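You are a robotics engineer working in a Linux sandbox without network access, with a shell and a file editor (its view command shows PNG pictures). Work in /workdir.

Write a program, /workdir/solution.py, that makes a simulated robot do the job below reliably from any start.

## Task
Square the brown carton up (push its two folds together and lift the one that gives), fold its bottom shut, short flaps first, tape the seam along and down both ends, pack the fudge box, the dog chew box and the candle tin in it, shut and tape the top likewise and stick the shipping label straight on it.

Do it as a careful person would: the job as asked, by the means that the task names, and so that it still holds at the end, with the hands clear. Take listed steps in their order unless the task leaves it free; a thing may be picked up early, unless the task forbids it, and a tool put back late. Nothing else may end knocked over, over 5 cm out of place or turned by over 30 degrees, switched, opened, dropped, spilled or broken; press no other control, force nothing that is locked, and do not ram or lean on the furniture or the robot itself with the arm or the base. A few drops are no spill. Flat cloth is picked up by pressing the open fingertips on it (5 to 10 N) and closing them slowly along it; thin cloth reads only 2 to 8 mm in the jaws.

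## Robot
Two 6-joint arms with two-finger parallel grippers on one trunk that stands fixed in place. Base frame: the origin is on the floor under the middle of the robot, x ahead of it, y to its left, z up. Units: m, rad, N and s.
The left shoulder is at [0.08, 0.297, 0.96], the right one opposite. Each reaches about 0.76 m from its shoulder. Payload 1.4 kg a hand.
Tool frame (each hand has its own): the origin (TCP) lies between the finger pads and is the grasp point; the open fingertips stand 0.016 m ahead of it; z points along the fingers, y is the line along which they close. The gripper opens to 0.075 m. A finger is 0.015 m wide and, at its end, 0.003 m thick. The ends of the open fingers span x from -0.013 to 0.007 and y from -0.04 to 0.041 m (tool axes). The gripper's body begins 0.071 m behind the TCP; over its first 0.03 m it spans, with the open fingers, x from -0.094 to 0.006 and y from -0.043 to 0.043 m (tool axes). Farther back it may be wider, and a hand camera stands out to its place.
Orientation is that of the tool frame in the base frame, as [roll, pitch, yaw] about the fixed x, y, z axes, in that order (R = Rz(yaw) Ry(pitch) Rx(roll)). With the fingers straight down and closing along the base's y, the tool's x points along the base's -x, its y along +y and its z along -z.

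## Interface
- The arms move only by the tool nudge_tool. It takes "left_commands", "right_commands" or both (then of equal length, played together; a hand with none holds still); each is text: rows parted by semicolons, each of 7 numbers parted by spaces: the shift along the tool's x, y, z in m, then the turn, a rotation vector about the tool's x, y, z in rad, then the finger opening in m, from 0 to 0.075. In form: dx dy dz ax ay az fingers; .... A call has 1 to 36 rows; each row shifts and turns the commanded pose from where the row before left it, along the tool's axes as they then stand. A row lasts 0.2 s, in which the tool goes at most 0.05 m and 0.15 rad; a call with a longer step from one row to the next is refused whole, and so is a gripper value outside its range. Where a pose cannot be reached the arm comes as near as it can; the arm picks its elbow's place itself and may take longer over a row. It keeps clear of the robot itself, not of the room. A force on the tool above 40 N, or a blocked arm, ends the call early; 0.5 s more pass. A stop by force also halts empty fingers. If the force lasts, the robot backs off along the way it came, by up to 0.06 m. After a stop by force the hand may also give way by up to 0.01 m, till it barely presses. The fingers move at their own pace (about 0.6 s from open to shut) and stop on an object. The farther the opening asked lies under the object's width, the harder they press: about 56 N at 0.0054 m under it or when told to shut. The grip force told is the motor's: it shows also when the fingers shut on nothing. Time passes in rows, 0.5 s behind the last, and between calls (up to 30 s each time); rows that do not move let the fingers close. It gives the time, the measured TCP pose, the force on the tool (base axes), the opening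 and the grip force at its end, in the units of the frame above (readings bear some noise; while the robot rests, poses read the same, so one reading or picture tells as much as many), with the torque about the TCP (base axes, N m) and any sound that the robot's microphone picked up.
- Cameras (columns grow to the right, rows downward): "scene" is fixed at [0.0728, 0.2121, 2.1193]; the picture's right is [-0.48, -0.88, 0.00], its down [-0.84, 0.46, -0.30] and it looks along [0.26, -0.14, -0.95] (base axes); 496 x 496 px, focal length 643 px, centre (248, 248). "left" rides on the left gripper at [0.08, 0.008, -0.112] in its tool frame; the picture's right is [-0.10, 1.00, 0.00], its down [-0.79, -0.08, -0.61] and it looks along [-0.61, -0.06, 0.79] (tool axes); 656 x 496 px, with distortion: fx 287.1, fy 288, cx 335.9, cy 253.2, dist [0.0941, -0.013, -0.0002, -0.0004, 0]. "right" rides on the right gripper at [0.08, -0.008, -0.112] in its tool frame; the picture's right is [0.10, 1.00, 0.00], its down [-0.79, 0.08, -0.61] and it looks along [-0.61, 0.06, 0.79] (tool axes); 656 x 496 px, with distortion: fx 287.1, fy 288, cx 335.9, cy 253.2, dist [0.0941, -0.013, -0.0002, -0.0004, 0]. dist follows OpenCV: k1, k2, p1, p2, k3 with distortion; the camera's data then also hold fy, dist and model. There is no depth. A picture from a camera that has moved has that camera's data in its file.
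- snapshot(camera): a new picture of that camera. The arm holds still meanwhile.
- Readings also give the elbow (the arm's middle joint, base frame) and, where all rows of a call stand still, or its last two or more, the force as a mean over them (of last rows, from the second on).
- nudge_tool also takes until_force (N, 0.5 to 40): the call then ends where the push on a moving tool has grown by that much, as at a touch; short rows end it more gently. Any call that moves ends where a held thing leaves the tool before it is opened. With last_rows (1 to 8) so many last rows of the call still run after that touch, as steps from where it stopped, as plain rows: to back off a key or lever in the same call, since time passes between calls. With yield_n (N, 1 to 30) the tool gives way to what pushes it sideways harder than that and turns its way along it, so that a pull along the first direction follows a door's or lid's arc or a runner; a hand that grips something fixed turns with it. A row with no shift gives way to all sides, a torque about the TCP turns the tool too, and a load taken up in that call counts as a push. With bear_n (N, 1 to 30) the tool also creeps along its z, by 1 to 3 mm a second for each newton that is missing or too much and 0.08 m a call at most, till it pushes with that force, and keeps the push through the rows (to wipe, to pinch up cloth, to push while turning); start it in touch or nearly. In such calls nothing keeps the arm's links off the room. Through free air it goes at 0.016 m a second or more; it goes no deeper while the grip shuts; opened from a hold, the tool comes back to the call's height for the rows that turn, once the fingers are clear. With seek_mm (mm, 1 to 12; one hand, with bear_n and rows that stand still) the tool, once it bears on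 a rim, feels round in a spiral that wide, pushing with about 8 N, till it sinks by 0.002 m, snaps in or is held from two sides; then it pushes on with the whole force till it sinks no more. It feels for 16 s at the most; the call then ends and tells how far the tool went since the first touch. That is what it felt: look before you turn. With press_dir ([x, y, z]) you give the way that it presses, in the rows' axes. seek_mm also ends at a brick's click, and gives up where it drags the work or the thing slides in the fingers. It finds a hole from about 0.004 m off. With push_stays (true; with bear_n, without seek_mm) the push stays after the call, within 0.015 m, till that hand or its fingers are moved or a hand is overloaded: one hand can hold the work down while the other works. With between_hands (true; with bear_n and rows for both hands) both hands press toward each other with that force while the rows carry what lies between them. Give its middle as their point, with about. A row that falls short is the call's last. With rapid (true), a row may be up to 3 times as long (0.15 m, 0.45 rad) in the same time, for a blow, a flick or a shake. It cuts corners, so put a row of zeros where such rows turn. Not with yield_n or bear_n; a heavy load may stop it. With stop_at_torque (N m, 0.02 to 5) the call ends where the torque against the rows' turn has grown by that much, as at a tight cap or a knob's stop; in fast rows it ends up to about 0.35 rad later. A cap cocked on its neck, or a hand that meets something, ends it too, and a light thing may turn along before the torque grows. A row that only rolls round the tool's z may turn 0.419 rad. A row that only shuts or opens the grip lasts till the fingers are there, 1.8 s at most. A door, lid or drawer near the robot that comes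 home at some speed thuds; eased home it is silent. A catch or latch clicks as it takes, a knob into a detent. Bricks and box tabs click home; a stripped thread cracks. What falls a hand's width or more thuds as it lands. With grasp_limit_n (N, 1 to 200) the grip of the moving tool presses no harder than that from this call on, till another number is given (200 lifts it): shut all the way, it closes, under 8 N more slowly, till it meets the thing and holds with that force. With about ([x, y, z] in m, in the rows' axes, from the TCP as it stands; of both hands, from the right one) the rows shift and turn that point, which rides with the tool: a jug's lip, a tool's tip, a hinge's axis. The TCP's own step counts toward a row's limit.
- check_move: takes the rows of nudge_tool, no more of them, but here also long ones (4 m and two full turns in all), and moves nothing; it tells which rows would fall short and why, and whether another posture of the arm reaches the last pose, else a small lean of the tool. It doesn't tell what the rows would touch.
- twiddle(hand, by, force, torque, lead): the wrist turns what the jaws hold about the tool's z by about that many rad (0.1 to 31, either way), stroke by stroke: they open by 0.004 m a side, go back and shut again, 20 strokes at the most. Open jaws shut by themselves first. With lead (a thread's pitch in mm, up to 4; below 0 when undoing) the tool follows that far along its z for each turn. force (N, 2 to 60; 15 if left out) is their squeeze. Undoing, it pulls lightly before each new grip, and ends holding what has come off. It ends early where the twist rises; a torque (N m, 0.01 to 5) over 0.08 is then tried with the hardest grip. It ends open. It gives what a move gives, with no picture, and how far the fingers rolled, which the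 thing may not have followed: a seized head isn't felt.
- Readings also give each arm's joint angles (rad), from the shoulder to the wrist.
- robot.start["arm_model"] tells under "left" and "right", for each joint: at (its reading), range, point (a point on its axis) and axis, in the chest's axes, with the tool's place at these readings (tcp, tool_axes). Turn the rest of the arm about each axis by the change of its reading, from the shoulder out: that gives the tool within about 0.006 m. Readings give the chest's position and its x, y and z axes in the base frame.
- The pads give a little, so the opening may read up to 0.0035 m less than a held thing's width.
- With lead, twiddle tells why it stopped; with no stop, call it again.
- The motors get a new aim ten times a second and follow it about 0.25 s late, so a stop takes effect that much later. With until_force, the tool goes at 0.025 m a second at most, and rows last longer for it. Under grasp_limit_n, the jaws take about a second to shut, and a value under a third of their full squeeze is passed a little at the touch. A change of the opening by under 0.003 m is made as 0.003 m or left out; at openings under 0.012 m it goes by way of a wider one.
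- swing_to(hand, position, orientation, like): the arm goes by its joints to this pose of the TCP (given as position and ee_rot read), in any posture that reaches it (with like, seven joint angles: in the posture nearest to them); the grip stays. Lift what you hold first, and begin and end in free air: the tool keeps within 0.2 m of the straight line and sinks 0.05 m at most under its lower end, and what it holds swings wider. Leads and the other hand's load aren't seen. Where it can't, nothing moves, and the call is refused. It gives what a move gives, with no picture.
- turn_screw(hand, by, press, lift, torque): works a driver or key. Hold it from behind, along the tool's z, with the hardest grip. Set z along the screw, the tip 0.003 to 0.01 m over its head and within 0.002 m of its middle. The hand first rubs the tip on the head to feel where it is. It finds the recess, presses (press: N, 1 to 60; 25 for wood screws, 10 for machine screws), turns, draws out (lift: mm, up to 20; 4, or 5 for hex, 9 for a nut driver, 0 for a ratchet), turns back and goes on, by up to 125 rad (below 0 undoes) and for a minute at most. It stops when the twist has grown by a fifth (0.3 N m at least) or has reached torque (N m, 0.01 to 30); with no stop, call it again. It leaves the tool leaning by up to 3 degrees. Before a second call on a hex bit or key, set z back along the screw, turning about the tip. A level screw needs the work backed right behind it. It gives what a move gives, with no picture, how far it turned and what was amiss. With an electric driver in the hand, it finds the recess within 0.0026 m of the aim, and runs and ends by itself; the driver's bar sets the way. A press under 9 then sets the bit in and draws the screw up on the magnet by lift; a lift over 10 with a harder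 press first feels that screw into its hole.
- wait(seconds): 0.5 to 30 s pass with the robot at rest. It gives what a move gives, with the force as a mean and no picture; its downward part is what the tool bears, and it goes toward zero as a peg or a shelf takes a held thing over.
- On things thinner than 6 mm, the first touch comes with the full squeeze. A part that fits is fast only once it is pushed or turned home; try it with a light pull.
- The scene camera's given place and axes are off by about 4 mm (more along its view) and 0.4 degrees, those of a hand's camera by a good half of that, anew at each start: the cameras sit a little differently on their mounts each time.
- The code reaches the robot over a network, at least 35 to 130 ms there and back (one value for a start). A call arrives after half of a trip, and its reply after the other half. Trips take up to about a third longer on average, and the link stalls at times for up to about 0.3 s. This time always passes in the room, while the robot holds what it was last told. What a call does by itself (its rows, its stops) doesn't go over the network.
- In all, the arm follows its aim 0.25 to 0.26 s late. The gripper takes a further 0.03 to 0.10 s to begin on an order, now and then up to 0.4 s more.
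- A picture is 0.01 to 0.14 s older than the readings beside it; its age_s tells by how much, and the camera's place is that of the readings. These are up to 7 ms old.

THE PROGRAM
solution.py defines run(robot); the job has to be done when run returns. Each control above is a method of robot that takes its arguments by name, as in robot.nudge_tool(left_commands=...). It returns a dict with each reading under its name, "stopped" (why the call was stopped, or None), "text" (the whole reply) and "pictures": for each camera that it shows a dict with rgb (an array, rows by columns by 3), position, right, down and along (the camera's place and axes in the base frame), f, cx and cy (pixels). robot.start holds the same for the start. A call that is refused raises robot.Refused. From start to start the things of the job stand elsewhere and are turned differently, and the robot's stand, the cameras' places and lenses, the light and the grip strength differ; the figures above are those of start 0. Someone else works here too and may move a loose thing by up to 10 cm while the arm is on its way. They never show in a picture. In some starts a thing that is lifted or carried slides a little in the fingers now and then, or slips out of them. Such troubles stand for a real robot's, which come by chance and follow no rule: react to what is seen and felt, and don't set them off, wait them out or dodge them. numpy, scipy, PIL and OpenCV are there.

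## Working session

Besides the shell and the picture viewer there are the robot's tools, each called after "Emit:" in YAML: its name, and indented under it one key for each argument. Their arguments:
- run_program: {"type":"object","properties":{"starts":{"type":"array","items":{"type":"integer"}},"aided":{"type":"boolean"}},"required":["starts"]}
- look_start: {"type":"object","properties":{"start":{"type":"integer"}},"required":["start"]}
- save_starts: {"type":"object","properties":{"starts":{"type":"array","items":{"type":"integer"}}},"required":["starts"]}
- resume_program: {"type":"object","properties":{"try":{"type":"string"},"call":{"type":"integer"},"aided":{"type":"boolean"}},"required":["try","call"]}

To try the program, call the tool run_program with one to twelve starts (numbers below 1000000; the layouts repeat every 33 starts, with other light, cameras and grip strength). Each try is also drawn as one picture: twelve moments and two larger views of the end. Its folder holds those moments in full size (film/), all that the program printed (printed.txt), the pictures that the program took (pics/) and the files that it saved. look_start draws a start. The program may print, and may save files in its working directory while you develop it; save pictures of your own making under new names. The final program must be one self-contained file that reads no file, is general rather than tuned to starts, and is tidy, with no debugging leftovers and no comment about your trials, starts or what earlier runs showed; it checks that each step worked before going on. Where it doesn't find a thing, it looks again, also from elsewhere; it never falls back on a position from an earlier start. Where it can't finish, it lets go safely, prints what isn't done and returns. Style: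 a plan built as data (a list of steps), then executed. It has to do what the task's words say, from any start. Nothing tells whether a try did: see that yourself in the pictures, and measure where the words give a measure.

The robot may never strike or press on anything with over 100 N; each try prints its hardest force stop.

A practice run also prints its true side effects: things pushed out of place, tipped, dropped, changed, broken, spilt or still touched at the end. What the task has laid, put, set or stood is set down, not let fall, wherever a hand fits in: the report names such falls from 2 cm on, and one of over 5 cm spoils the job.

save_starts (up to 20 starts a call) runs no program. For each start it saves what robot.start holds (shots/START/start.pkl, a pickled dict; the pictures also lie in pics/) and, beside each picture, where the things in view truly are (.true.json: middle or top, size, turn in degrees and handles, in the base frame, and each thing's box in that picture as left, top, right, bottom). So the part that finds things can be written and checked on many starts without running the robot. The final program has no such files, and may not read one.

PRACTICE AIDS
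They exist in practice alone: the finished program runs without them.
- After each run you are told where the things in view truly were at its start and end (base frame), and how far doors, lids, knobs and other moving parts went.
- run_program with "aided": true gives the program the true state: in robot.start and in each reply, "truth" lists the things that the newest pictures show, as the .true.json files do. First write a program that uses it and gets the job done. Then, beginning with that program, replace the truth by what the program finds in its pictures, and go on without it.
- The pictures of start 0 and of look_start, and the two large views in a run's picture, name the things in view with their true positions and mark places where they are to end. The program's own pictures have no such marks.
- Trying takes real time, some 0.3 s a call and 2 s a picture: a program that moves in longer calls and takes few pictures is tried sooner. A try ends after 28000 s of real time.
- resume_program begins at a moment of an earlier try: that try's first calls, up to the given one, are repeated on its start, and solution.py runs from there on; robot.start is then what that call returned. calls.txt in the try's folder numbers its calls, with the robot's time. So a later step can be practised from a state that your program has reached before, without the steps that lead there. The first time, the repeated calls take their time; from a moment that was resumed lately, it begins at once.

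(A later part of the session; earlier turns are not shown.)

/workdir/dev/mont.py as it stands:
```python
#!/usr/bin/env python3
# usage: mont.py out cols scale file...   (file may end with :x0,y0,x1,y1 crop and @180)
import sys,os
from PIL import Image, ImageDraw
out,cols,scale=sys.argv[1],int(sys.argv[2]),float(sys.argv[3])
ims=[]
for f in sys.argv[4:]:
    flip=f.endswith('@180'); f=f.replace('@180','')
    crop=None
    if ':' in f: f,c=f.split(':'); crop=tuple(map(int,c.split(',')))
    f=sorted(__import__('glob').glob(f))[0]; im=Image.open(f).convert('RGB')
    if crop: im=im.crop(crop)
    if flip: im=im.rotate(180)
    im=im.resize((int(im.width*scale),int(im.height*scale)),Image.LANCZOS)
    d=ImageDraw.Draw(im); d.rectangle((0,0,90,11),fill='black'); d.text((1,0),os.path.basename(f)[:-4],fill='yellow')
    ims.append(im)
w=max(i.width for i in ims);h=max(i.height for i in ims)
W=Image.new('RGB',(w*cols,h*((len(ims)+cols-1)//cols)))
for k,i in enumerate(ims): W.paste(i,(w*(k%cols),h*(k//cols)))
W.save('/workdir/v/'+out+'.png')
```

```bash
cd /workdir/dev; cat p1.py
```

```text
from dbg import *
S=dict(left=1,right=-1); X=np.array([1.,0,0]); Y=np.array([0,1.,0])
def walls(g):
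    log('   ',' '.join(n.split()[2][0]+':'+ints(t['centre'],1000) for n,t in upd(g.last).items() if n.endswith(' wall')))
def Rb(b): return axes([np.cos(b*D2R),0,-np.sin(b*D2R)],y=[0,1,0])
def square(g,v):
    c=np.array(TRUTH['brown carton']['centre']); yaw=TRUTH['brown carton']['yaw']*D2R
    u=np.array([np.cos(yaw),np.sin(yaw),0]); up=UP; c[2]=BOARD; fw=np.cross(up,u)
    def RLf(th): return axes(u*np.sin(th*D2R)-up*np.cos(th*D2R)+fw*0.35,x=[-1,0,0])
    def RRf(th): return axes(-u*np.sin(th*D2R)-up*np.cos(th*D2R),x=[-1,0,0])
    RL=RLf(38); RR=RRf(15)
    pl=c-u*0.13-fw*0.005; pr=c+u*0.31
    g.move(left=tip(pl+up*0.15,RL),right=tip(pr+up*0.15,RR),grip=dict(left=0,right=0))
    g.move(left=tip(pl-up*0.002,RL),right=tip(pr-up*0.002,RR),step=0.02)
    g.move(left=shifted(g.cmd['left'],u*0.025),right=shifted(g.cmd['right'],-u*0.04),step=0.008); state(g,'in',[])
    def at(a,D): return tip(c-u*.12+D*(u*np.cos(a*D2R)+up*np.sin(a*D2R))-up*0.002,RRf(15-a*0.4))
    g.move(right=[at(4,0.39),at(15,0.39),at(25,0.39),at(30,0.39),at(30,0.35),at(33,0.31),at(35,0.28)],step=0.015); state(g,'sq',[])
    d=np.array([.483,-.11,BOARD])-c
    g.move(left=shifted(g.cmd['left'],up*.014-u*.012),step=.01)
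    g.move(left=shifted(g.cmd['left'],d),right=shifted(g.cmd['right'],d),step=.01); state(g,'shift',[]); c=c+d
    v['c']=c; v['u']=u
def further(g,v):
    c,u=v['c'],v['u']; up=UP; fw=np.cross(UP,u)
    def RRf(th): return axes(-u*np.sin(th*D2R)-up*np.cos(th*D2R)+fw*.2,x=[-1,0,0])
    def at(W):
        return tip(c+u*.125+.17*(u*np.cos(W*D2R)+up*np.sin(W*D2R))-up*.008,RRf(0))
    L=g.cmd['left']; p=L[:3,3]+L[:3,2]*.016
    g.move(left=tip(p-up*.003,axes(u*np.sin(55*D2R)-up*np.cos(55*D2R)+fw*0.35,x=[-1,0,0])),right=at(95),step=.01,turn=.06); state(g,'tilt')
    g.move(right=[at(W) for W in (110,120,128)],step=.01); g.wait(10); state(g,'far',[])
    g.move(right=[at(W) for W in (115,100,85,75)]+[shifted(at(70),u*.05+up*.03)],step=.015); state(g,'back',[])
    g.move(left=shifted(g.cmd['left'],-u*.05+up*.08))
    W=TRUTH['brown carton right wall']['now']*D2R; v['W']=W
    v['c']=np.array(TRUTH['brown carton']['centre'])+.085*(u*np.cos(W)+up*np.sin(W))
def Rf(b,psi=20): return rot(Y,b*D2R)@axes([np.cos(psi*D2R),np.sin(psi*D2R),0],y=[0,0,-1])
def pinch(g,v):
    W=v['W']; c=np.array(TRUTH['brown carton']['centre']); u=v['u']; fw=np.cross(UP,u)
    P=c+.17*(u*np.cos(W)+UP*np.sin(W))-fw*.108
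    g.move(left=shifted(g.cmd['left'],[-.05,.1,.1]))
    g.move(right=[shifted(g.cmd['right'],[-.08,0,.08]),pose(P+[-.075,-.08,.06],Rf(45)),pose(P+[-.06,-.02,.022],Rf(35)),pose(P+UP*.005,Rf(25))],grip=dict(right=.06),step=.025,rest=1); state(g,'pre')
    g.move(right=pose(P+[.002,.003,.022],Rf(25)),grip=dict(right=.025),step=.006,rest=1); state(g,'half')
    g.move(right=pose(P+[.02,.02,.09],Rf(25)),grip=dict(right=0),step=.018,rest=1); state(g,'pinch')
    v['P']=P
def stand(g,v):
    P=v['P']; K=np.array([.365,-.08,BOARD])
    def at(a): return K+rot(Y,a*D2R)@np.array([-.243,0,.17])
    g.move(right=[pose(P+[.02,.04,.14],Rf(45)),pose(at(65)+UP*.025,Rf(76))],step=.02,turn=.09,rest=2); state(g,'up')
    g.move(right=[pose(at(a),Rf(76)) for a in (65,70,75,80,85,90)],step=.015,rest=2); state(g,'down')
def T_(n): return np.array(TRUTH['brown carton'+n]['centre'])
def frame(g):
    c=T_(''); yaw=TRUTH['brown carton']['yaw']*D2R; u=np.array([np.cos(yaw),np.sin(yaw),0]); fw=np.cross(UP,u)
    W=[TRUTH[n]['now'] for n in ('brown carton right wall','brown carton left wall') if n in upd(g.shot)][0]*D2R
    e=u*np.cos(W)+fw*np.sin(W)
    return c+e*.085,u,e
def flaps(g): pic(g,'scene','f'); log({k[13:].replace(' flap',''):t['now'] for k,t in upd(g.shot).items() if 'now' in t and 'top' not in k})
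def Rn(h,b=87,psi=20): return rot(Y,b*D2R)@axes([np.cos(psi*D2R),-S[h]*np.sin(psi*D2R),0],y=[0,0,S[h]])
def hold0(g,h,front):
    P=front*[1,1,0]+[-.003,S[h]*.07,BOARD+.246]; T=pose(P,Rn(h))
    g.move(**{h:[shifted(T,[-.012,S[h]*.05,.085]),shifted(T,[-.01,0,.06]),T]},grip={h:.06},rest=1)
    g.jaws(**{h:0}); state(g,'hold')
def letgo(g,h):
    g.jaws(**{h:.04}); C=g.cmd[h]
    g.move(**{h:[shifted(C,[-.01,0,.06]),shifted(C,[-.03,S[h]*.2,.08])]})
def fold(g,h,c):
    def at(th,r=.068):
        o=Y*S[h]; R=axes(-o*np.sin(40*D2R)-UP*np.cos(40*D2R),x=o)
        return tip(c+o*.12+r*(UP*np.cos(th*D2R)-o*np.sin(th*D2R))+X*np.interp(th,[45,100],[-.062,0]),R)
    g.move(**{h:[shifted(at(-30),UP*.06+Y*S[h]*.04),shifted(at(-30),Y*S[h]*.03)]},grip={h:0},rest=1); state(g,'pre')
    for ths in ((-15,0),(15,30),(45,60),(75,90),(100,110,120),(135,150)):
        g.move(**{h:[at(t) for t in ths]},step=.012); state(g,'th%d'%ths[-1])
    flaps(g)
    g.move(**{h:[at(110),at(80),shifted(at(40),UP*.04+Y*S[h]*.05)]},step=.02,rest=1); state(g,'out',[])
def release(g,v):
    g.move(left=shifted(g.cmd['left'],UP*.14))
    g.jaws(right=.04); C=g.cmd['right']; g.move(right=[shifted(C,[-.01,-.02,.06]),shifted(C,[-.07,-.2,.08])]); state(g,'off',[])
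def short(g,v):
    pic(g,'scene','a'); c,u,e=frame(g); c[2]=BOARD+.186; n=-u
    def at(h,th,lead,r=.066):
        o=n*S[h]; R=axes(-o*np.sin(42*D2R)-UP*np.cos(42*D2R),x=o); t=th*D2R
        return tip(c+o*.122+r*(UP*np.cos(t)-o*np.sin(t))-lead*(UP*np.sin(t)+o*np.cos(t)),R)
    g.move(**{h:[shifted(at(h,0,-.05),UP*.06),at(h,0,-.03)] for h in HANDS},grip=dict(left=.06,right=.06),rest=1); state(g,'pre')
    for ths in ((0,10,20,30,45),(60,75,90,105,120,126)):
        g.move(**{h:[at(h,t,min(.022,t*.001)) for t in ths] for h in HANDS},step=.012); state(g,'th%d'%ths[-1])
        if abs(TRUTH['brown carton right wall']['now']-90)>14: break
    g.wait(18); state(g,'dwell')
    g.move(**{h:[at(h,100,0),at(h,80,0),shifted(at(h,40,0),UP*.04+n*S[h]*.05)] for h in HANDS},step=.02,rest=1); state(g,'out',[])
    flaps(g)
def fm(th,o): t=th*D2R; return UP*np.cos(t)-o*np.sin(t), o*np.cos(t)+UP*np.sin(t)
def long(g,v):
    pic(g,'scene','a'); c,u,e=frame(g); c[2]=BOARD+.187; fw=np.cross(UP,u)
    def RP(th,psi=62*D2R): f,m=fm(th,fw); return axes(-f*np.cos(psi)-u*np.sin(psi),y=m)
    def P(th,r=.064): return pose(c+fw*.087+u*.102+fm(th,fw)[0]*r,RP(th))
    def N(th,r=.064): f,m=fm(th,-fw); return pose(c-fw*.087-u*.108+f*r,axes(u,x=-f))
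    L=tip(c-u*.062-fw*.035-UP*.027,axes(u*np.sin(42*D2R)-UP*np.cos(42*D2R),x=-u))
    P0=pose(P(2)[:3,3],RP(7))
    g.move(left=[shifted(L,UP*.1-u*.03),shifted(L,UP*.06),L],right=[shifted(P0,UP*.07+u*.1),shifted(P0,UP*.02+u*.05),P0],grip=dict(left=0,right=.05),rest=1); state(g,'pre',[])
    g.jaws(right=0)
    g.move(right=[shifted(P(t),-UP*.008) for t in (12,28,46,60,74)],turn=.09); state(g,'far',[])
    g.move(left=[shifted(L,UP*.05-u*.02),shifted(L,UP*.08-u*.1),shifted(N(0),-u*.07),N(0)],grip=dict(left=.05),rest=1)
    g.jaws(left=0)
    g.move(left=[shifted(N(t),-UP*.006) for t in (12,28,46,60,74)],turn=.09); state(g,'near')
    g.move(left=N(48),grip=dict(left=.012),turn=.1); g.move(left=[shifted(N(42),-u*.06),shifted(N(30),-u*.09+UP*.05)],grip=dict(left=.02)); state(g,'free',[])
    RN=axes(u*np.sin(25*D2R)-UP*np.cos(25*D2R),x=-u)
    def H(x,z): return tip(c-u*.06+fw*(x+.025)+UP*z,RN)
    g.move(left=[shifted(H(-.075,.11),-u*.05),H(-.075,.10),H(-.07,.07),H(-.047,.057),H(-.022,.036),H(-.008,.003),H(-.015,-.01)],grip=dict(left=.05),step=.02,rest=1); state(g,'press')
    g.move(right=P(70),left=H(-.025,-.015),grip=dict(right=.012),rest=1); state(g,'open',[])
    g.move(right=[shifted(P(70),UP*.005+u*.06),shifted(P(50),UP*.05+u*.15)],step=.02); state(g,'away',['left'])
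    g.move(left=H(-.025,-.045),step=.01,rest=2); state(g,'flat',['left']); pic(g,'scene','in'); flaps(g)
    v['c']=c; v['u']=u
STAGES=[square,further,pinch,stand,release,short,long]
def gripf(al,gx=-.07,flip=1):
    a=al*D2R
    return tip([gx,-.018,-.024],axes([np.cos(a),0,-np.sin(a)],x=flip*np.array([np.sin(a),0,np.cos(a)])))
def gunpose():
    t=TRUTH['red tape gun']; return pose(t['centre'],rot(UP,t['yaw']*D2R))
ROLL=np.array([.14,-.048,0])
def gun(g,v):
    g.move(right=pose([.36,-.44,.97],DOWN),grip=dict(right=.055)); pic(g,'scene','look')
    G=gunpose(); H=gripf(90,-.06,-1); v['G0']=G
    g.move(right=[shifted(G@H,UP*.12),shifted(G@H,UP*.05)]); g.move(right=G@H,step=.015)
    g.jaws(right=0)
    yaw=np.arctan2(G[1,3]+.3,G[0,3]-.06)+68*D2R
    G2=pose(G[:3,3]+[0,-.03,0],rot(UP,yaw))
    g.move(right=[shifted(G@H,UP*.02),shifted(G2@H,UP*.02),G2@H],step=.015,turn=.08); state(g,'turned',['right'])
    g.jaws(right=.055); g.move(right=shifted(g.cmd['right'],UP*.1))
    G=gunpose(); H=gripf(78,-.055,1)
    mid=[pose(g.cmd['right'][:3,3],rot(UP,a*D2R)@g.cmd['right'][:3,:3]) for a in (-60,-120,-170)]
    g.move(right=mid+[shifted(G@H,UP*.1)]); g.move(right=G@H,step=.015)
    g.jaws(right=0); state(g,'grip',['right'])
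    G=gunpose(); Hm=np.linalg.inv(G)@g.at('right'); v['Hm']=Hm
    g.move(right=shifted(g.cmd['right'],UP*.15),step=.02); state(g,'lift',['right'])
    Gu=pose([.44,-.40,1.04],rot(UP,.5)@np.column_stack([[0,0,-1],[0,-1,0],[-1,0,0]]))
    g.move(right=Gu@Hm,turn=.1,rest=3); state(g,'upright')
def gunat(c,u,s,z,th,x=0):
    t=-u; fw=np.cross(UP,u); a=th*D2R
    R=np.column_stack([-UP*np.cos(a)-t*np.sin(a),-t*np.cos(a)+UP*np.sin(a),-fw])
    return pose(c+t*s+UP*z+fw*x-R@ROLL,R)
def truegun(g,v):
    G=g.at('right')@np.linalg.inv(v['Hm']); upd(g.last); t=TRUTH['red tape gun']
    a=unit(G[:3,:3]@[-.0935,-.018,0]); b=unit(np.array(t['handles'][0])-t['centre'])
    return pose(t['centre'],Rot.from_rotvec(np.cross(a,b)).as_matrix()@G[:3,:3]),G
def gstate(g,v,tag):
    c,u=v['c'],v['u']; out=''
    for G in truegun(g,v)[::-1]:
        p=G[:3,3]+G[:3,:3]@ROLL-c
        out+=' (s%d z%d x%d th%.0f)'%(-p@u*1000,p[2]*1000,p@np.cross(UP,u)*1000,np.degrees(np.arctan2(G[:3,0]@u,-G[2,0])))
    G=g.at('right')@np.linalg.inv(v['Hm']); tau,q=g.strain('right'); T,J=g.arm['right'].jac(q)
    def Jp(p): return J[:3]+np.cross(J[3:].T,p-T[:3,3]).T
    tau=tau-Jp(G[:3,3]+G[:3,:3]@COM).T@(-UP*WEIGHT); w=1/np.array([1,1,1,.3,.15,.15])
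    F=np.linalg.lstsq(Jp(G[:3,3]+G[:3,:3]@ROLL).T*w[:,None],tau*w,rcond=None)[0]
    state(g,tag+out+' F(%.1f %.1f %.1f)'%(-F@u,F[2],F@np.cross(UP,u)),[])
COM=np.array([.01,0,0]); WEIGHT=5.
def roller(g,v):
    c,u=v['c'],v['u']
    def P(s,z,th,Fs=0,Fz=0,x=0):
        G=gunat(c,u,s,z,th,x); r=G[:3,3]+G[:3,:3]@ROLL; Q=rot(UP,v.get('dyaw',0)*D2R); G=pose(r+Q@(G[:3,3]-r),Q@G[:3,:3])
        return g.braced('right',G@v['Hm'],(G[:3,3]+G[:3,:3]@COM,-UP*WEIGHT),(G[:3,3]+G[:3,:3]@ROLL,-u*Fs+UP*Fz))
    return P
def hd(b): return np.array([np.cos(b*D2R),np.sin(b*D2R),0])
def lean(d,p): return d*np.cos(p*D2R)-UP*np.sin(p*D2R)
def push(g,h,p,R,F,off=0):
    return g.braced(h,tip(p+R[:,1]*off,R),(p,-F))
def heading(u): return np.degrees(np.arctan2(-u[1],-u[0]))%360
def slide(g,c0,b0,c1,b1,z,F=2.5):
    def at(k,gapw,F):
        c=c0+(c1-c0)*k; b=b0+(b1-b0)*k; t=hd(b); fw=np.cross(t,UP); c=np.r_[c[:2],z]; out={}
        for h in HANDS:
            e1,e2=-t*S[h],-fw*S[h]; K=c-e1*.1225-e2*.0875; dg=unit(c-K)
            d=hd(max(b-215,-102) if h=='left' else min(b-35,92)); y=np.cross(UP,d)
            p=K+.03*(abs(y@e1)*e1+abs(y@e2)*e2)-dg*gapw-d*.005
            out[h]=push(g,h,p,axes(lean(d,46),x=-UP),dg*F)
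        return out
    def path(L): return {h:[p[h] for p in L] for h in HANDS}
    up=lambda P,d: {h:shifted(P[h],UP*d) for h in HANDS}
    g.move(**path([up(at(0,.07,0),.13),at(0,.045,0)]),grip=dict(left=.06,right=.06))
    g.move(**path([at(0,0,0),at(0,0,F)]),step=.015,rest=1); state(g,'squeeze')
    g.move(**path([at(k,0,F) for k in (.25,.5,.75,1)]),step=.015,turn=.08,rest=2); state(g,'slid')
    g.move(**path([at(1,0,0),at(1,.04,0),up(at(1,.05,0),.13)]),step=.02); state(g,'off',[])
def lift(g,v):
    g.move(left=[shifted(g.cmd['left'],UP*.13),shifted(g.cmd['left'],UP*.15+Y*.12)],step=.025)
def turn(g,v):
    pic(g,'scene','a'); c,u,e=frame(g); slide(g,c,heading(u),np.array([.43,-.11,0]),145,BOARD+.125)
def hold(g,v):
    pic(g,'scene','a'); c,u,e=frame(g); c[2]=BOARD+.189; v['c'],v['u']=c,u; press(g,c,u)
def press(g,c,u):
    RN=axes(lean(u,62),x=-u)
    def H(z,F): return push(g,'left',c-u*.07+UP*z,RN,-UP*F)
    g.move(left=[H(.11,0),H(.075,0)],grip=dict(left=.075),rest=1)
    g.move(left=[H(.04,2),H(.025,6)],step=.015); g.move(left=H(0,16),grip=dict(left=.055),step=.008,rest=2); state(g,'held',['left'])
def wall(g,v):
    c,u=v['c'],v['u']; P=roller(g,v); t=-u; fw=np.cross(UP,u)
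    def go(tag,*pts,step=.008): g.move(right=[P(*p) for p in pts],step=step,rest=1); gstate(g,v,tag)
    go('pre',(-.17,-.055,-20),step=.02)
    go('press',(-.135,-.055,-20),(-.135,-.055,-20,-5))
    go('up',(-.135,-.035,-20,-5))
    go('up',(-.135,-.015,-18,-5))
    go('up',(-.135,-.003,-15,-5))
    go('edge',(-.131,.008,-10,-3,3))
    go('on',(-.122,.0125,-5,-1,5),(-.11,.0125,0,0,5),step=.006)
    go('on',(-.05,.0125,5,0,5))
def tape(g,v):
    c,u=v['c'],v['u']; P=roller(g,v); t=-u; fw=np.cross(UP,u)
    def go(tag,*pts,step=.008): g.move(right=[P(*p) for p in pts],step=step,rest=1); gstate(g,v,tag)
    d=hd(80); RL=axes(lean(-d,33),x=d); p=c+fw*.062+t*.05
    g.move(left=[shifted(g.at('left'),UP*.03),tip(p+UP*.04,RL)],grip=dict(left=.055)); g.move(left=push(g,'left',p,RL,-UP*11),grip=dict(left=0),step=.012,rest=1); state(g,'side',['left'])
    go('top',(.03,.0125,15,-.5,5),(.08,.0125,38,-.5,5)); pic(g,'scene','top')
def end(g,v):
    c,u=v['c'],v['u']; P=roller(g,v); t=-u
    def go(tag,*pts,step=.008): g.move(right=[P(*p) for p in pts],step=step,rest=1); gstate(g,v,tag)
    go('top',(.11,.0125,44,0,5),step=.007); go('top',(.122,.0125,48,0,4),(.14,.010,52,0,2.5),step=.005)
    go('edge',(.14,-.008,52,0,0),(.135,-.012,52,5,0),step=.008)
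    for z in (-.025,-.045): go('down',(.135,z,52,5,0))
    go('cut',(.135,-.045,36,4,0))
    go('off',(.145,-.045,34),(.17,-.04,30),(.19,.0,20),(.17,.06,10),step=.015)
    go('away',(0,.06,0),(-.2,.05,-5),step=.025)
    g.move(left=[shifted(g.at('left'),UP*.05),aim(c+t*.27+UP*.1,c+t*.12-UP*.03)],grip=dict(left=.075)); pic(g,'left','end'); pic(g,'scene','end')
STAGES+=[lift,turn,gun,hold,wall,tape,end]
def gunheld(g,v,G,w=1): return g.braced('right',G@v['Hm'],(G[:3,3]+G[:3,:3]@COM,-UP*WEIGHT*w))
def gunback(g,v):
    G0=v['G0']; yaw=np.arctan2(G0[1,3]+.3,G0[0,3]-.06)+68*D2R; G2=pose(G0[:3,3]+[0,-.03,0],rot(UP,yaw))
    Gu=pose([.44,-.40,1.06],rot(UP,.5)@np.column_stack([[0,0,-1],[0,-1,0],[-1,0,0]]))
    g.move(right=[gunheld(g,v,Gu),gunheld(g,v,shifted(G2,UP*.13))],turn=.1)
    g.move(right=[gunheld(g,v,shifted(G2,UP*.02))],step=.02,rest=1); state(g,'above',['right'])
    g.move(right=[gunheld(g,v,shifted(G2,-UP*.002),0)],step=.008,rest=1); state(g,'down',['right'])
    g.jaws(right=.055); g.move(right=shifted(g.cmd['right'],UP*.15)); state(g,'off',['right'])
    C=g.cmd['right']; g.move(right=[pose(C[:3,3],rot(UP,a*D2R)@C[:3,:3]) for a in (60,120)])
def back(g,v):
    pic(g,'scene','a'); c,u,e=frame(g); slide(g,c,heading(u),np.array([.44,-.09,0]),100,BOARD+.125)
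def flip(g,v):
    pic(g,'scene','a'); c,u,e=frame(g); b0=heading(u); c0=np.r_[c[:2],BOARD+.13]
    def at(c,b,phi,p,F,gapw=0):
        t=hd(b); R=rot(t,phi*D2R)@axes(-t,x=-UP); top=R[:,1]*np.sign(R[2,1])*.0315*(p>0)
        R=rot(np.cross(UP,-t),p*D2R)@R; pl=c+t*(.124+gapw)+top
        TL=tip(pl-R[:,1]*np.sign(R[2,1])*.0315*(p>0),R)
        RR=axes(lean(hd(88),30 if p<30 else 38),x=-X); pr=c-t*(.126+gapw)
        return dict(left=g.braced('left',TL,(pl,t*F-UP*.55*(F>0))),right=g.braced('right',tip(pr,RR),(pr,-t*F-UP*.55*(F>0))))
    def path(L): return {h:[p[h] for p in L] for h in HANDS}
    g.move(**path([at(c0+UP*.13,b0,-90,30,0,.06),at(c0,b0,-90,15,0,.03)]),grip=dict(left=.06,right=0))
    F=10
    g.move(**path([at(c0,b0,-90,15,0),at(c0,b0,-90,15,F)]),step=.012,rest=1); state(g,'squeeze')
    c1=np.array([.44,-.08,1.0]); c2=np.array([.41,-.06,BOARD+.058])
    g.move(**path([at(c0+UP*.03,b0,-90,12,F)]),step=.01,rest=1); state(g,'up')
    g.move(**path([at((c0+c1)/2+UP*.02,(b0+103)/2,-90,5,F),at(c1,103,-90,0,F)]),step=.015,turn=.08,rest=1); state(g,'up'); pic(g,'scene','up')
    if T_('')[2]<.93: raise Abort()
    g.move(**path([at(c1,103,p,0,F) for p in (-60,-30,0)]),turn=.12,rest=1); state(g,'half'); pic(g,'scene','half')
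    g.move(**path([at(c1,103,p,0,F) for p in (30,60,90)]),turn=.12,rest=1); state(g,'over'); pic(g,'scene','over')
    g.move(**path([at(c1-UP*.06,100,90,15,F),at(c2+UP*.03,96,90,30,F)]),step=.02,turn=.08,rest=1); state(g,'low'); pic(g,'scene','low')
    g.move(**path([at(c2-UP*.008,96,90,30,F)]),step=.008,rest=1); state(g,'down')
    g.move(**path([at(c2,96,90,30,0),at(c2+UP*.01,96,90,30,0,.03),at(c2+UP*.2,96,90,30,0,.07)]),step=.02); state(g,'off',[]); pic(g,'scene','off')
STAGES+=[gunback,back,flip]
def upright(g):
    pic(g,'scene','a'); c=T_(''); u=hd(TRUTH['brown carton']['yaw']); fw=np.cross(UP,u)
    return np.r_[(c-fw*.0865)[:2],BOARD],u
def placeR(t,gam): return axes(-UP*np.cos(gam*D2R)+t*np.sin(gam*D2R),x=t)
def margin(g,h,T):
    a=g.arm[h]; q,e=a.ik(T,np.array([.2,.8,1.7,.3,1.57,0]),iters=80)
    return min((q-a.lo).min(),(a.hi-q).min())-e*100
def put(g,v,h,name,side,gam,off,height,width):
    for k in range(3):
        t0=TRUTH[name]; p=np.r_[t0['centre'][:2],BOARD+height-.006]
        ds=[hd(t0['yaw']+a) for a in ((0,180) if h=='left' else range(0,360,30))]
        d=max(ds,key=lambda d:min(margin(g,h,pose(p+UP*z,placeR(d,gam))) for z in (0,.06)))
        T=pose(p+d*.008*(h=='left'),placeR(d,gam))
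        g.move(**{h:[pose(p+UP*.27,g.cmd[h][:3,:3]),shifted(T,UP*.1),shifted(T,UP*.05)][2*(k>0):]},grip={h:.075},rest=1)
        fix=settle(g,h,shifted(T,UP*.05),1); pic(g,h,'hover'); state(g,'hover',[h])
        if np.linalg.norm(np.array(TRUTH[name]['centre'])[:2]-p[:2])<.003: break
    g.move(**{h:fix(T)},step=.015,rest=1); state(g,'at',[h]); g.jaws(**{h:0},grasp_limit_n=15); state(g,'grip',[h])
    c,u=upright(g); t=-u*S[h]; fw=np.cross(UP,u); R=placeR(t,gam)
    def at(s,x,z): P=pose(c+t*s+fw*x+UP*(z+.008+height-.006),R); return g.braced(h,P,(P[:3,3],-UP*1.5*(z>0)))
    g.move(**{h:[shifted(T,UP*.05),shifted(T,UP*.22),at(off,0,.22)]},rest=1); state(g,'above',[h])
    g.move(**{h:[at(off,0,.12),at(off,side*.01,.065)]},step=.02,rest=1); state(g,'in',[h])
    g.move(**{h:[at(off-.008,side*.036,.05),at(off-.008,side*.036,.01),at(off-.008,side*.036,-.006)]},step=.012,rest=1); state(g,'down',[h]); pic(g,h,'down')
    g.jaws(**{h:width+.008},grasp_limit_n=200)
    g.move(**{h:[at(off-.008,side*.034,.04),at(off,0,.08),at(off,0,.22)]},step=.02); state(g,'out',[])
def pack(g,v):
    g.move(right=shifted(g.cmd['right'],[-.05,-.1,.03]))
    put(g,v,'left','fudge box',1,-20,-.039,.036,.052)
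    put(g,v,'left','dog chew box',-1,-20,-.039,.04,.055)
    g.move(left=shifted(g.cmd['left'],[0,.22,0]))
    put(g,v,'right','candle tin',0,-30,-.054,.04,.055); pic(g,'right','packed')
    g.move(right=shifted(g.cmd['right'],[0,-.2,0]))
def short2(g,v):
    c,u=upright(g); c[2]=BOARD+.101; n=-u
    def at(h,th,lead,r=.066):
        o=n*S[h]; R=axes(-o*np.sin(42*D2R)-UP*np.cos(42*D2R),x=o); t=th*D2R
        return tip(c+o*.122+r*(UP*np.cos(t)-o*np.sin(t))-lead*(UP*np.sin(t)+o*np.cos(t)),R)
    g.move(**{h:[shifted(at(h,0,-.05),UP*.09),at(h,0,-.03)] for h in HANDS},grip=dict(left=.06,right=.06),rest=1); state(g,'pre')
    for ths in ((0,10,20,30,45),(60,75,90,105)):
        g.move(**{h:[at(h,t,min(.022,t*.001)) for t in ths] for h in HANDS},step=.012,rest=1); state(g,'th%d'%ths[-1])
    g.move(**{h:[at(h,100,0),at(h,80,0),shifted(at(h,40,0),UP*.04+n*S[h]*.05)] for h in HANDS},step=.02,rest=1); state(g,'out',[])
STAGES+=[pack,short2]
def worst(g,h,Ts):
    a=g.arm[h]; q=np.array([.2,.8,1.7,.3,1.57,0]); out=9
    for T in Ts:
        q,e=a.ik(T,q,iters=80); out=min(out,min((q-a.lo).min(),(a.hi-q).min())-e*100)
    return out
def longs(g,c,u):
    t=-u; fw=np.cross(UP,u)
    def side(h,o,th,p,cam,d,r):
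        e=t*S[h]; f,m=fm(th,fw*o)
        return tip(c+fw*o*.087+e*(.12-d)+f*r,axes(-e*np.cos(p*D2R)-f*np.sin(p*D2R),x=f*cam))
    pn=max((-15,-5,5,15),key=lambda p:worst(g,'left',[side('left',-1,th,p,-1,.033,.06) for th in (18,50,82)]))
    pf=max((20,28,36,45),key=lambda p:worst(g,'right',[side('right',1,th,p,1,.033,.06) for th in (3,40,82)])); log(pn,pf)
    def D(th,r,F=0,d=.036): T=side('left',-1,th,36,-1,d,r); return g.braced('left',T,(T[:3,3]+T[:3,2]*.016,UP*F))
    def N(th,d=.033): return side('left',-1,th,pn,-1,d,.056)
    def P(th,d=.033): return side('right',1,th,pf,1,d,.06)
    RH=axes(lean(t,48),x=-t)
    def H(z,s=.06): return tip(c-t*s+fw*.04+UP*z,RH)
    g.move(left=[shifted(D(0,.05,0,-.04),UP*.1),D(0,.05,0,-.04),D(0,.04,0,.03)],right=[H(.15,.09),H(.08,.07),H(.045,.065)],grip=dict(left=.04,right=0),rest=1); state(g,'pre')
    g.move(left=D(0,.002,3.5),right=H(-.012),grip=dict(left=.015),step=.012,rest=1); state(g,'pressed')
    g.jaws(left=0); state(g,'pinched',['left'])
    g.move(left=[D(th,.002,3) for th in (15,30,46)],turn=.08,rest=1); state(g,'near',['left'])
    g.move(right=[H(.05,.08),shifted(H(.09,.17),fw*.03),shifted(P(3,-.04),UP*.02),P(3)],grip=dict(right=.045),rest=1)
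    g.jaws(right=0)
    g.move(right=[shifted(P(th),-UP*.008) for th in (12,22,34,48,64,84)],left=[D(th,.002,3) for th in (46,45,39,32,28,26)],turn=.09); state(g,'far')
    g.move(left=D(22,.005),right=P(62),grip=dict(left=.02),turn=.1); g.move(left=[D(20,.03,0,.02),N(18)],right=[P(54),P(50)],grip=dict(left=.04),step=.02,rest=1); state(g,'again',['left'])
    g.jaws(left=0)
    g.move(left=[shifted(N(th),-UP*.006) for th in (28,46,64,84)],turn=.09,rest=1); state(g,'both')
    g.move(left=N(50),right=P(48),grip=dict(left=.012,right=.012),turn=.1)
    g.move(left=[N(46,-.03),shifted(N(30,-.06),UP*.08)],right=[P(46,-.03),shifted(P(30,-.06),UP*.08)],grip=dict(left=.02,right=.02)); state(g,'free',[])
def long2(g,v):
    c,u=upright(g); c[2]=BOARD+.104; longs(g,c,u)
def turn2(g,v):
    c,u=upright(g); slide(g,c,heading(u),np.array([.44,-.10,0]),145,BOARD+.072,6)
STAGES+=[long2,turn2]
def gun2(g,v):
    g.move(right=pose([.36,-.44,.97],DOWN),grip=dict(right=.055)); pic(g,'scene','look')
    G=gunpose(); H=gripf(78,-.055,1)
    mid=[pose(g.cmd['right'][:3,3],rot(UP,a*D2R)@g.cmd['right'][:3,:3]) for a in (-60,-120)]
    g.move(right=mid+[shifted(G@H,UP*.1)]); g.move(right=G@H,step=.015)
    g.jaws(right=0); state(g,'grip',['right'])
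    G=gunpose(); v['Hm']=np.linalg.inv(G)@g.at('right')
    g.move(right=shifted(g.cmd['right'],UP*.15),step=.02)
    Gu=pose([.44,-.40,1.04],rot(UP,.5)@np.column_stack([[0,0,-1],[0,-1,0],[-1,0,0]]))
    g.move(right=Gu@v['Hm'],turn=.1,rest=3); state(g,'upright',[])
def hold2(g,v):
    c,u=upright(g); c[2]=BOARD+.1065; v['c'],v['u']=c,u; press(g,c,u)
def wall2(g,v): wall(g,v)
def tape2(g,v): tape(g,v)
def end2(g,v):
    c,u=upright(g); c[2]=BOARD+.1065; v['c'],v['u']=c,u; end(g,v)
def gunhome(g,v):
    g.move(left=[shifted(g.cmd['left'],UP*.08),pose([.35,.25,1.0],DOWN)])
    gunback(g,v); pic(g,'scene','look')
    G=gunpose(); H=gripf(90,-.06,-1); G0=v['G0']
    g.move(right=[shifted(G@H,UP*.1),shifted(G@H,UP*.05)]); g.move(right=G@H,step=.015)
    g.jaws(right=0)
    g.move(right=[shifted(G@H,UP*.02),shifted(G0@H,UP*.02),G0@H],step=.015,turn=.08); state(g,'turned',['right'])
    g.jaws(right=.055); g.move(right=shifted(g.cmd['right'],UP*.15)); state(g,'home',[]); log(G0[:3,3])

STAGES+=[gun2,hold2,wall2,tape2,end2,gunhome]
```

```bash
cd /workdir/dev; cat e17.py e18.py t15.py go.sh build.sh; ls ../runs/080_start0 | head -80; cat ../runs/080_start0/printed.txt | head -30
```

```text
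from p1 import *
def lab(g):
    t=upd(g.shot).get('shipping label'); log({k:v for k,v in (t or {}).items() if k not in('name','size')})
def take(g,v):
    c=np.array(TRUTH['shipping label']['centre']); d=hd(0); R=axes(lean(d,18),y=-UP)
    p=c-d*(.057-.016); T=tip(p-UP*.003,R)
    g.move(left=[shifted(T,-d*.06+UP*.1),shifted(T,-d*.035+UP*.008)],grip=dict(left=.03),rest=1)
    fix=settle(g,'left',shifted(T,-d*.035+UP*.008),2); state(g,'pre',['left']); pic(g,'left','pre')
    g.move(left=fix(T),step=.01,rest=1); state(g,'in',['left']); pic(g,'left','in')
    g.jaws(left=0); state(g,'shut',['left']); pic(g,'left','shut'); lab(g)
    g.move(left=fix(shifted(T,UP*.015-d*.005)),step=.005,rest=1); state(g,'up',['left']); pic(g,'left','up'); lab(g)
    g.move(left=fix(shifted(T,UP*.06-d*.03)),step=.01,rest=1); state(g,'up',['left']); pic(g,'left','up'); lab(g)
    g.move(left=fix(shifted(T,UP*.13-d*.05)),step=.02,rest=1); state(g,'up',['left']); pic(g,'left','up'); lab(g)
STAGES+=[take]
def stick(g,v):
    c,u=upright(g); fw=np.cross(UP,u); m=c+fw*.040+UP*.107; R=axes(lean(u,18),y=-UP); log(m,heading(-u))
    def L(h): return tip(m+u*(.057-np.sqrt(.098**2-min(h,.056)**2))+UP*(h+.003),R)
    RR=axes(lean(hd(90),60),x=-hd(90))
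    def F(s,z,f=0,x=0): return push(g,'right',m+u*s+fw*x+UP*z,RR,-UP*f)
    g.move(left=[shifted(L(.12),-u*.03),L(.075)],right=[pose([.36,-.33,1.02],DOWN),aim(m-fw*.2+u*.1+UP*.1,m)],grip=dict(right=.075),rest=1)
    fix=settle(g,'left',L(.075),1); state(g,'above',['left']); pic(g,'right','above'); lab(g)
    g.move(left=[fix(L(h)) for h in (.056,.045,.03)],step=.006,rest=1); state(g,'touch',['left']); pic(g,'right','touch'); lab(g)
    g.move(left=[fix(L(h)) for h in (.015,0)],step=.006,rest=1); state(g,'down',['left']); pic(g,'right','down'); lab(g)
    g.move(right=[F(.02,.08),F(.02,.02)],grip=dict(right=0)); g.move(right=F(.02,0,6),step=.008,rest=1); state(g,'press')
    g.jaws(left=.012); state(g,'open',['left']); pic(g,'left','open'); lab(g)
    g.move(left=[shifted(g.cmd['left'],-u*.03+UP*.006),shifted(g.cmd['left'],-u*.08+UP*.03)],step=.008,rest=1); state(g,'out',['left']); pic(g,'left','out'); lab(g)
    g.move(right=[F(.02,.03),F(.02,.1),aim(m-fw*.2+u*.1+UP*.1,m)],grip=dict(right=.075),rest=1); pic(g,'right','off'); lab(g)
    v['m']=m; v['u']=u
STAGES+=[stick]
from p1 import *
def calib(g,v):
    c=np.array(TRUTH['brown carton']['centre']); u=hd(TRUTH['brown carton']['yaw']); m=c+u*.085
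    rng=np.random.default_rng(5)
    for h in HANDS:
        o='right' if h=='left' else 'left'
        g.move(**{o:pose([.25,S[o]*.45,1.12],DOWN)})
        n=0; q=g.joints(h)
        while n<13:
            az=rng.uniform(-80,30)*S[h]; el=rng.uniform(25,75); dist=rng.uniform(.3,.4); roll=rng.choice([0,0,-90,90,-45,45])
            tgt=m+Y*S[h]*rng.uniform(0,.12); d=lean(hd(az),el)
            T=aim(tgt-d*dist,tgt,rot(d,roll*D2R)@-hd(az))
            q2,e=g.arm[h].ik(T,q,iters=80); a=g.arm[h]
            if e>5e-4 or min((q2-a.lo).min(),(a.hi-q2).min())<.1 or T[2,3]<.89 or T[0,3]<.28: continue
            hi=lambda T: pose([T[0,3],T[1,3],max(T[2,3],1.0)],T[:3,:3])
            try: g.move(**{h:[hi(g.cmd[h]),hi(T),T]},rest=2,step=.045,turn=.14)
            except Abort: continue
            pic(g,h,'c'); n+=1; q=q2
        g.move(**{h:[shifted(g.cmd[h],UP*.1),pose([.25,S[h]*.45,1.12],DOWN)]})
    pic(g,'scene','c')
STAGES=[calib]
import pickle,cv2,numpy as np,glob
d=pickle.load(open('/workdir/runs/071_start11/03r_b.pkl','rb')); p=d['pic']
print({k:v for k,v in p.items() if k!='rgb'})
def proj(p,P):
    Q=(P-np.array(p['position']))@np.array([p['right'],p['down'],p['along']]).T
    x=Q[...,0]/Q[...,2]; y=Q[...,1]/Q[...,2]; k=p.get('dist',[0]*5); r=x*x+y*y; s=1+k[0]*r+k[1]*r*r
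    return np.stack([p['f']*x*s+p['cx'],p.get('fy',p['f'])*y*s+p['cy']],-1).astype(np.float32)
a=np.radians(10); R=np.array([[np.cos(a),-np.sin(a),0],[np.sin(a),np.cos(a),0],[0,0,1]])
gx,gy=np.meshgrid(np.arange(.06,.2,.0002),np.arange(.03,-.1,-.0002))
P=np.stack([gx,gy,gx*0+.028],-1)@R.T+[.439,-.466,.777]
m=proj(p,P); im=cv2.remap(p['rgb'][...,::-1],m[...,0],m[...,1],cv2.INTER_CUBIC)
cv2.imwrite('/workdir/v/a.png',im)
#!/bin/bash
# go.sh file.py RUN FROM TO : build a dev program that runs stages FROM..TO
cd /workdir/dev
python3 - "$@" <<'P'
import sys,pickle,glob
f,run,a,b=sys.argv[1:5]
open('_main.py','w').write('''
def run(robot):
    names=[s.__name__ for s in STAGES]; a=names.index(%r)
    g,v=begin(robot,%r,names[a-1]) if a else begin(robot)
    for s in STAGES[a:names.index(%r)+1]:
        log('==',s.__name__)
        try: s(g,v)
        except Abort: return
        except Exception:
            import traceback; log(traceback.format_exc()[-600:]); return
        ckpt(g,s.__name__,**v)
'''%(a,run,b))
if run!='-':
    d=glob.glob('/workdir/runs/%s*'%run)[0]
    print(d.split('/')[-1],{k:c['n'] for k,c in pickle.load(open(d+'/ck.pkl','rb')).items()})
P
./build.sh kin.py rig.py dbg.py $(grep -q "^from p1" $1 && echo p1.py) $1 _main.py
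#!/bin/bash
# usage: build.sh a.py b.py ...  -> ../solution.py
cd /workdir/dev
cat "$@" | grep -v '^from [a-z_0-9]* import \*' > ../solution.py
python3 -m py_compile ../solution.py && echo built
01l_c.pkl
01l_c.png
02l_c.pkl
02l_c.png
03l_c.pkl
03l_c.png
04l_c.pkl
04l_c.png
05l_c.pkl
05l_c.png
06l_c.pkl
06l_c.png
07l_c.pkl
07l_c.png
08l_c.pkl
08l_c.png
09l_c.pkl
09l_c.png
10l_c.pkl
10l_c.png
11l_c.pkl
11l_c.png
12l_c.pkl
12l_c.png
13l_c.pkl
13l_c.png
14r_c.pkl
14r_c.png
15r_c.pkl
15r_c.png
16r_c.pkl
16r_c.png
17r_c.pkl
17r_c.png
18r_c.pkl
18r_c.png
19r_c.pkl
19r_c.png
20r_c.pkl
20r_c.png
21r_c.pkl
21r_c.png
22r_c.pkl
22r_c.png
23r_c.pkl
23r_c.png
24r_c.pkl
24r_c.png
25r_c.pkl
25r_c.png
26r_c.pkl
26r_c.png
27s_c.pkl
27s_c.png
calls.txt
ck.pkl
data.pkl
film
film.png
log.txt
pics
printed.txt
solution.py
```

```bash
cd /workdir/runs/080_start0; python3 -c "
import pickle,numpy as np
np.set_printoptions(precision=4,suppress=True,linewidth=170)
import glob
f=sorted(glob.glob('*l_c.pkl'))[0]
d=pickle.load(open(f,'rb'))
print({k:(v if k!='rgb' else v.shape) for k,v in d['pic'].items()})
for t in d['truth']: print(t)
print(d['last'])
"; ls /workdir/shots/0 /workdir/shots/0/pics
```

```text
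{'position': array([0.3103, 0.0772, 0.9695]), 'right': array([0.6755, 0.7358, 0.0479]), 'down': array([ 0.2412, -0.2818,  0.9286]), 'along': array([ 0.6967, -0.6157, -0.3679]), 'f': 287.1, 'cx': 335.9, 'cy': 253.2, 'fy': 288.0, 'dist': array([ 0.0941, -0.013 , -0.0002, -0.0004,  0.    ]), 'model': 'radial', 'age_s': 0.119, 'rgb': (496, 656, 3)}
{'name': 'brown carton', 'centre': [0.474, 0.021, 0.75], 'size': [0.24, 0.101, 0.004], 'yaw': -89.0, 'tilt': 0, 'foot_top_z': [0.748, 0.751]}
{'name': 'fudge box', 'centre': [0.33, 0.222, 0.766], 'size': [0.11, 0.052, 0.036], 'yaw': 82.0, 'tilt': 0, 'foot_top_z': [0.748, 0.784]}
{'name': 'brown carton inside', 'top': [0.429, 0.021, 0.836], 'size': [0.228, 0.158], 'yaw': -89.0}
{'name': 'dog chew box', 'centre': [0.449, 0.203, 0.768], 'size': [0.1, 0.055, 0.04], 'yaw': -130.0, 'tilt': 0, 'foot_top_z': [0.748, 0.788]}
{'name': 'candle tin', 'centre': [0.331, -0.306, 0.768], 'size': [0.055, 0.055, 0.04], 'yaw': 73.0, 'tilt': 0, 'foot_top_z': [0.748, 0.788]}
{'name': 'shipping label', 'centre': [0.591, 0.287, 0.823], 'size': [0.076, 0.114, 0.0], 'yaw': -89.0, 'tilt': 0, 'foot_top_z': [0.822, 0.824]}
{'name': 'brown carton front bottom flap', 'centre': [0.38, 0.02, 0.75], 'handles': [[0.345, 0.059, 0.75]], 'moves': 'turns', 'axis': [-0.01, 1.0, 0.0], 'pivot': [0.423, 0.02, 0.75], 'now': 0.0, 'shut_open': [90.0, 0.0]}
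{'name': 'brown carton left bottom flap', 'centre': [0.384, 0.055, 0.757], 'handles': [[0.349, 0.028, 0.758]], 'moves': 'turns', 'axis': [0.01, -1.0, 0.03], 'pivot': [0.427, 0.056, 0.757], 'now': 0.0, 'shut_open': [90.0, 0.0]}
{'name': 'brown carton left wall', 'centre': [0.474, 0.056, 0.757], 'moves': 'turns', 'axis': [-1.0, -0.01, 0.0], 'pivot': [0.475, -0.029, 0.758], 'now': 2.0, 'shut_open': [90.0, 0.0]}
{'name': 'grey packing board', 'centre': [0.5, -0.064, 0.744], 'size': [0.92, 0.37, 0.008], 'yaw': -89.0, 'tilt': 0, 'foot_top_z': [0.74, 0.748]}
{'name': 'brown carton back bottom flap', 'centre': [0.382, -0.15, 0.76], 'handles': [[0.347, -0.189, 0.76]], 'moves': 'turns', 'axis': [0.01, -1.0, 0.0], 'pivot': [0.425, -0.149, 0.76], 'now': 0.0, 'shut_open': [90.0, 0.0]}
{'name': 'brown carton back wall', 'centre': [0.476, -0.149, 0.76], 'moves': 'turns', 'axis': [-1.0, -0.01, 0.0], 'pivot': [0.477, -0.269, 0.758], 'now': 178.0, 'shut_open': [90.0, 0.0]}
{'name': 'brown carton left top flap', 'centre': [0.564, 0.057, 0.757], 'handles': [[0.598, 0.057, 0.757]], 'moves': 'turns', 'axis': [-0.01, 1.0, -0.03], 'pivot': [0.52, 0.057, 0.757], 'now': 0.0, 'shut_open': [90.0, 0.0]}
{'name': 'brown carton front top flap', 'centre': [0.568, 0.022, 0.75], 'handles': [[0.603, 0.022, 0.75]], 'moves': 'turns', 'axis': [0.01, -1.0, 0.0], 'pivot': [0.525, 0.021, 0.75], 'now': 0.0, 'shut_open': [90.0, 0.0]}
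{'name': 'brown carton back top flap', 'centre': [0.57, -0.148, 0.76], 'handles': [[0.604, -0.148, 0.76]], 'moves': 'turns', 'axis': [-0.01, 1.0, 0.0], 'pivot': [0.526, -0.148, 0.76], 'now': 0.0, 'shut_open': [90.0, 0.0]}
{'name': 'label feeder', 'centre': [0.617, 0.287, 0.785], 'size': [0.12, 0.118, 0.075], 'yaw': -89.0, 'tilt': 0, 'foot_top_z': [0.748, 0.823]}
{'stopped': None, 'text': "clock: 5.8\nleft_position: [0.4048, -0.0069, 0.9132]\nleft_ee_rot: [-3.138, 0.534, 2.485]\nleft_contact_force: [0.1, -0.1, 0.8]\nleft_mean force: [-0.15, -0.58, 0.73]\nleft_moment: [0.0, 0.0, 0.05]\nleft_width: 0.075\nleft_gripper_force: 0.1\nleft_joint angles: [0.733, 0.436, 0.0, 1.602, 0.569, 1.607, 0.066]\nleft_elbow: [0.1579, 0.2121, 1.199]\nright_position: [0.2509, -0.4486, 1.1181]\nright_ee_rot: [-2.906, 0.304, -3.095]\nright_contact_force: [-0.6, -0.1, -0.6]\nright_mean force: [0.29, 0.44, 0.27]\nright_moment: [0.03, -0.07, -0.01]\nright_width: 0.075\nright_gripper_force: 0.1\nright_joint angles: [-0.543, -0.182, 0.0, 1.429, 1.511, 1.604, -0.559]\nright_elbow: [0.036, -0.286, 1.2201]\nleft joints allow a turn about the tool's z of: [2.094, -1.92]\nchest position: [0.0, -0.0, 0.9598]\nchest axes: [[1.0, 0.0, 0.0], [0.0, 1.0, 0.0], [0.0, 0.0, 1.0]]", 'clock': 5.8, 'left_position': [0.4048, -0.0069, 0.9132], 'left_ee_rot': [-3.138, 0.534, 2.485], 'left_contact_force': [0.1, -0.1, 0.8], 'left_mean force': [-0.15, -0.58, 0.73], 'left_moment': [0.0, 0.0, 0.05], 'left_width': 0.075, 'left_gripper_force': 0.1, 'left_joint angles': [0.733, 0.436, 0.0, 1.602, 0.569, 1.607, 0.066], 'left_elbow': [0.1579, 0.2121, 1.199], 'right_position': [0.2509, -0.4486, 1.1181], 'right_ee_rot': [-2.906, 0.304, -3.095], 'right_contact_force': [-0.6, -0.1, -0.6], 'right_mean force': [0.29, 0.44, 0.27], 'right_moment':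 [0.03, -0.07, -0.01], 'right_width': 0.075, 'right_gripper_force': 0.1, 'right_joint angles': [-0.543, -0.182, 0.0, 1.429, 1.511, 1.604, -0.559], 'right_elbow': [0.036, -0.286, 1.2201], "left joints allow a turn about the tool's z of": [2.094, -1.92], 'chest position': [0.0, -0.0, 0.9598], 'chest axes': [[1.0, 0.0, 0.0], [0.0, 1.0, 0.0], [0.0, 0.0, 1.0]]}
/workdir/shots/0:
pics
start.pkl

/workdir/shots/0/pics:
000_left.json
000_left.png
000_left.true.json
000_right.json
000_right.png
000_right.true.json
000_scene.json
000_scene.png
000_scene.true.json
```

```bash
cd /workdir; rm -f v/a.png; python3 dev/mont.py a 4 0.6 runs/080_start0/{01l,03l,06l,10l,14r,17r,20r,24r}_c.png runs/080_start3/{02l,08l,16r,22r}_c.png; ls v
```

```text
a.png
b.png
```

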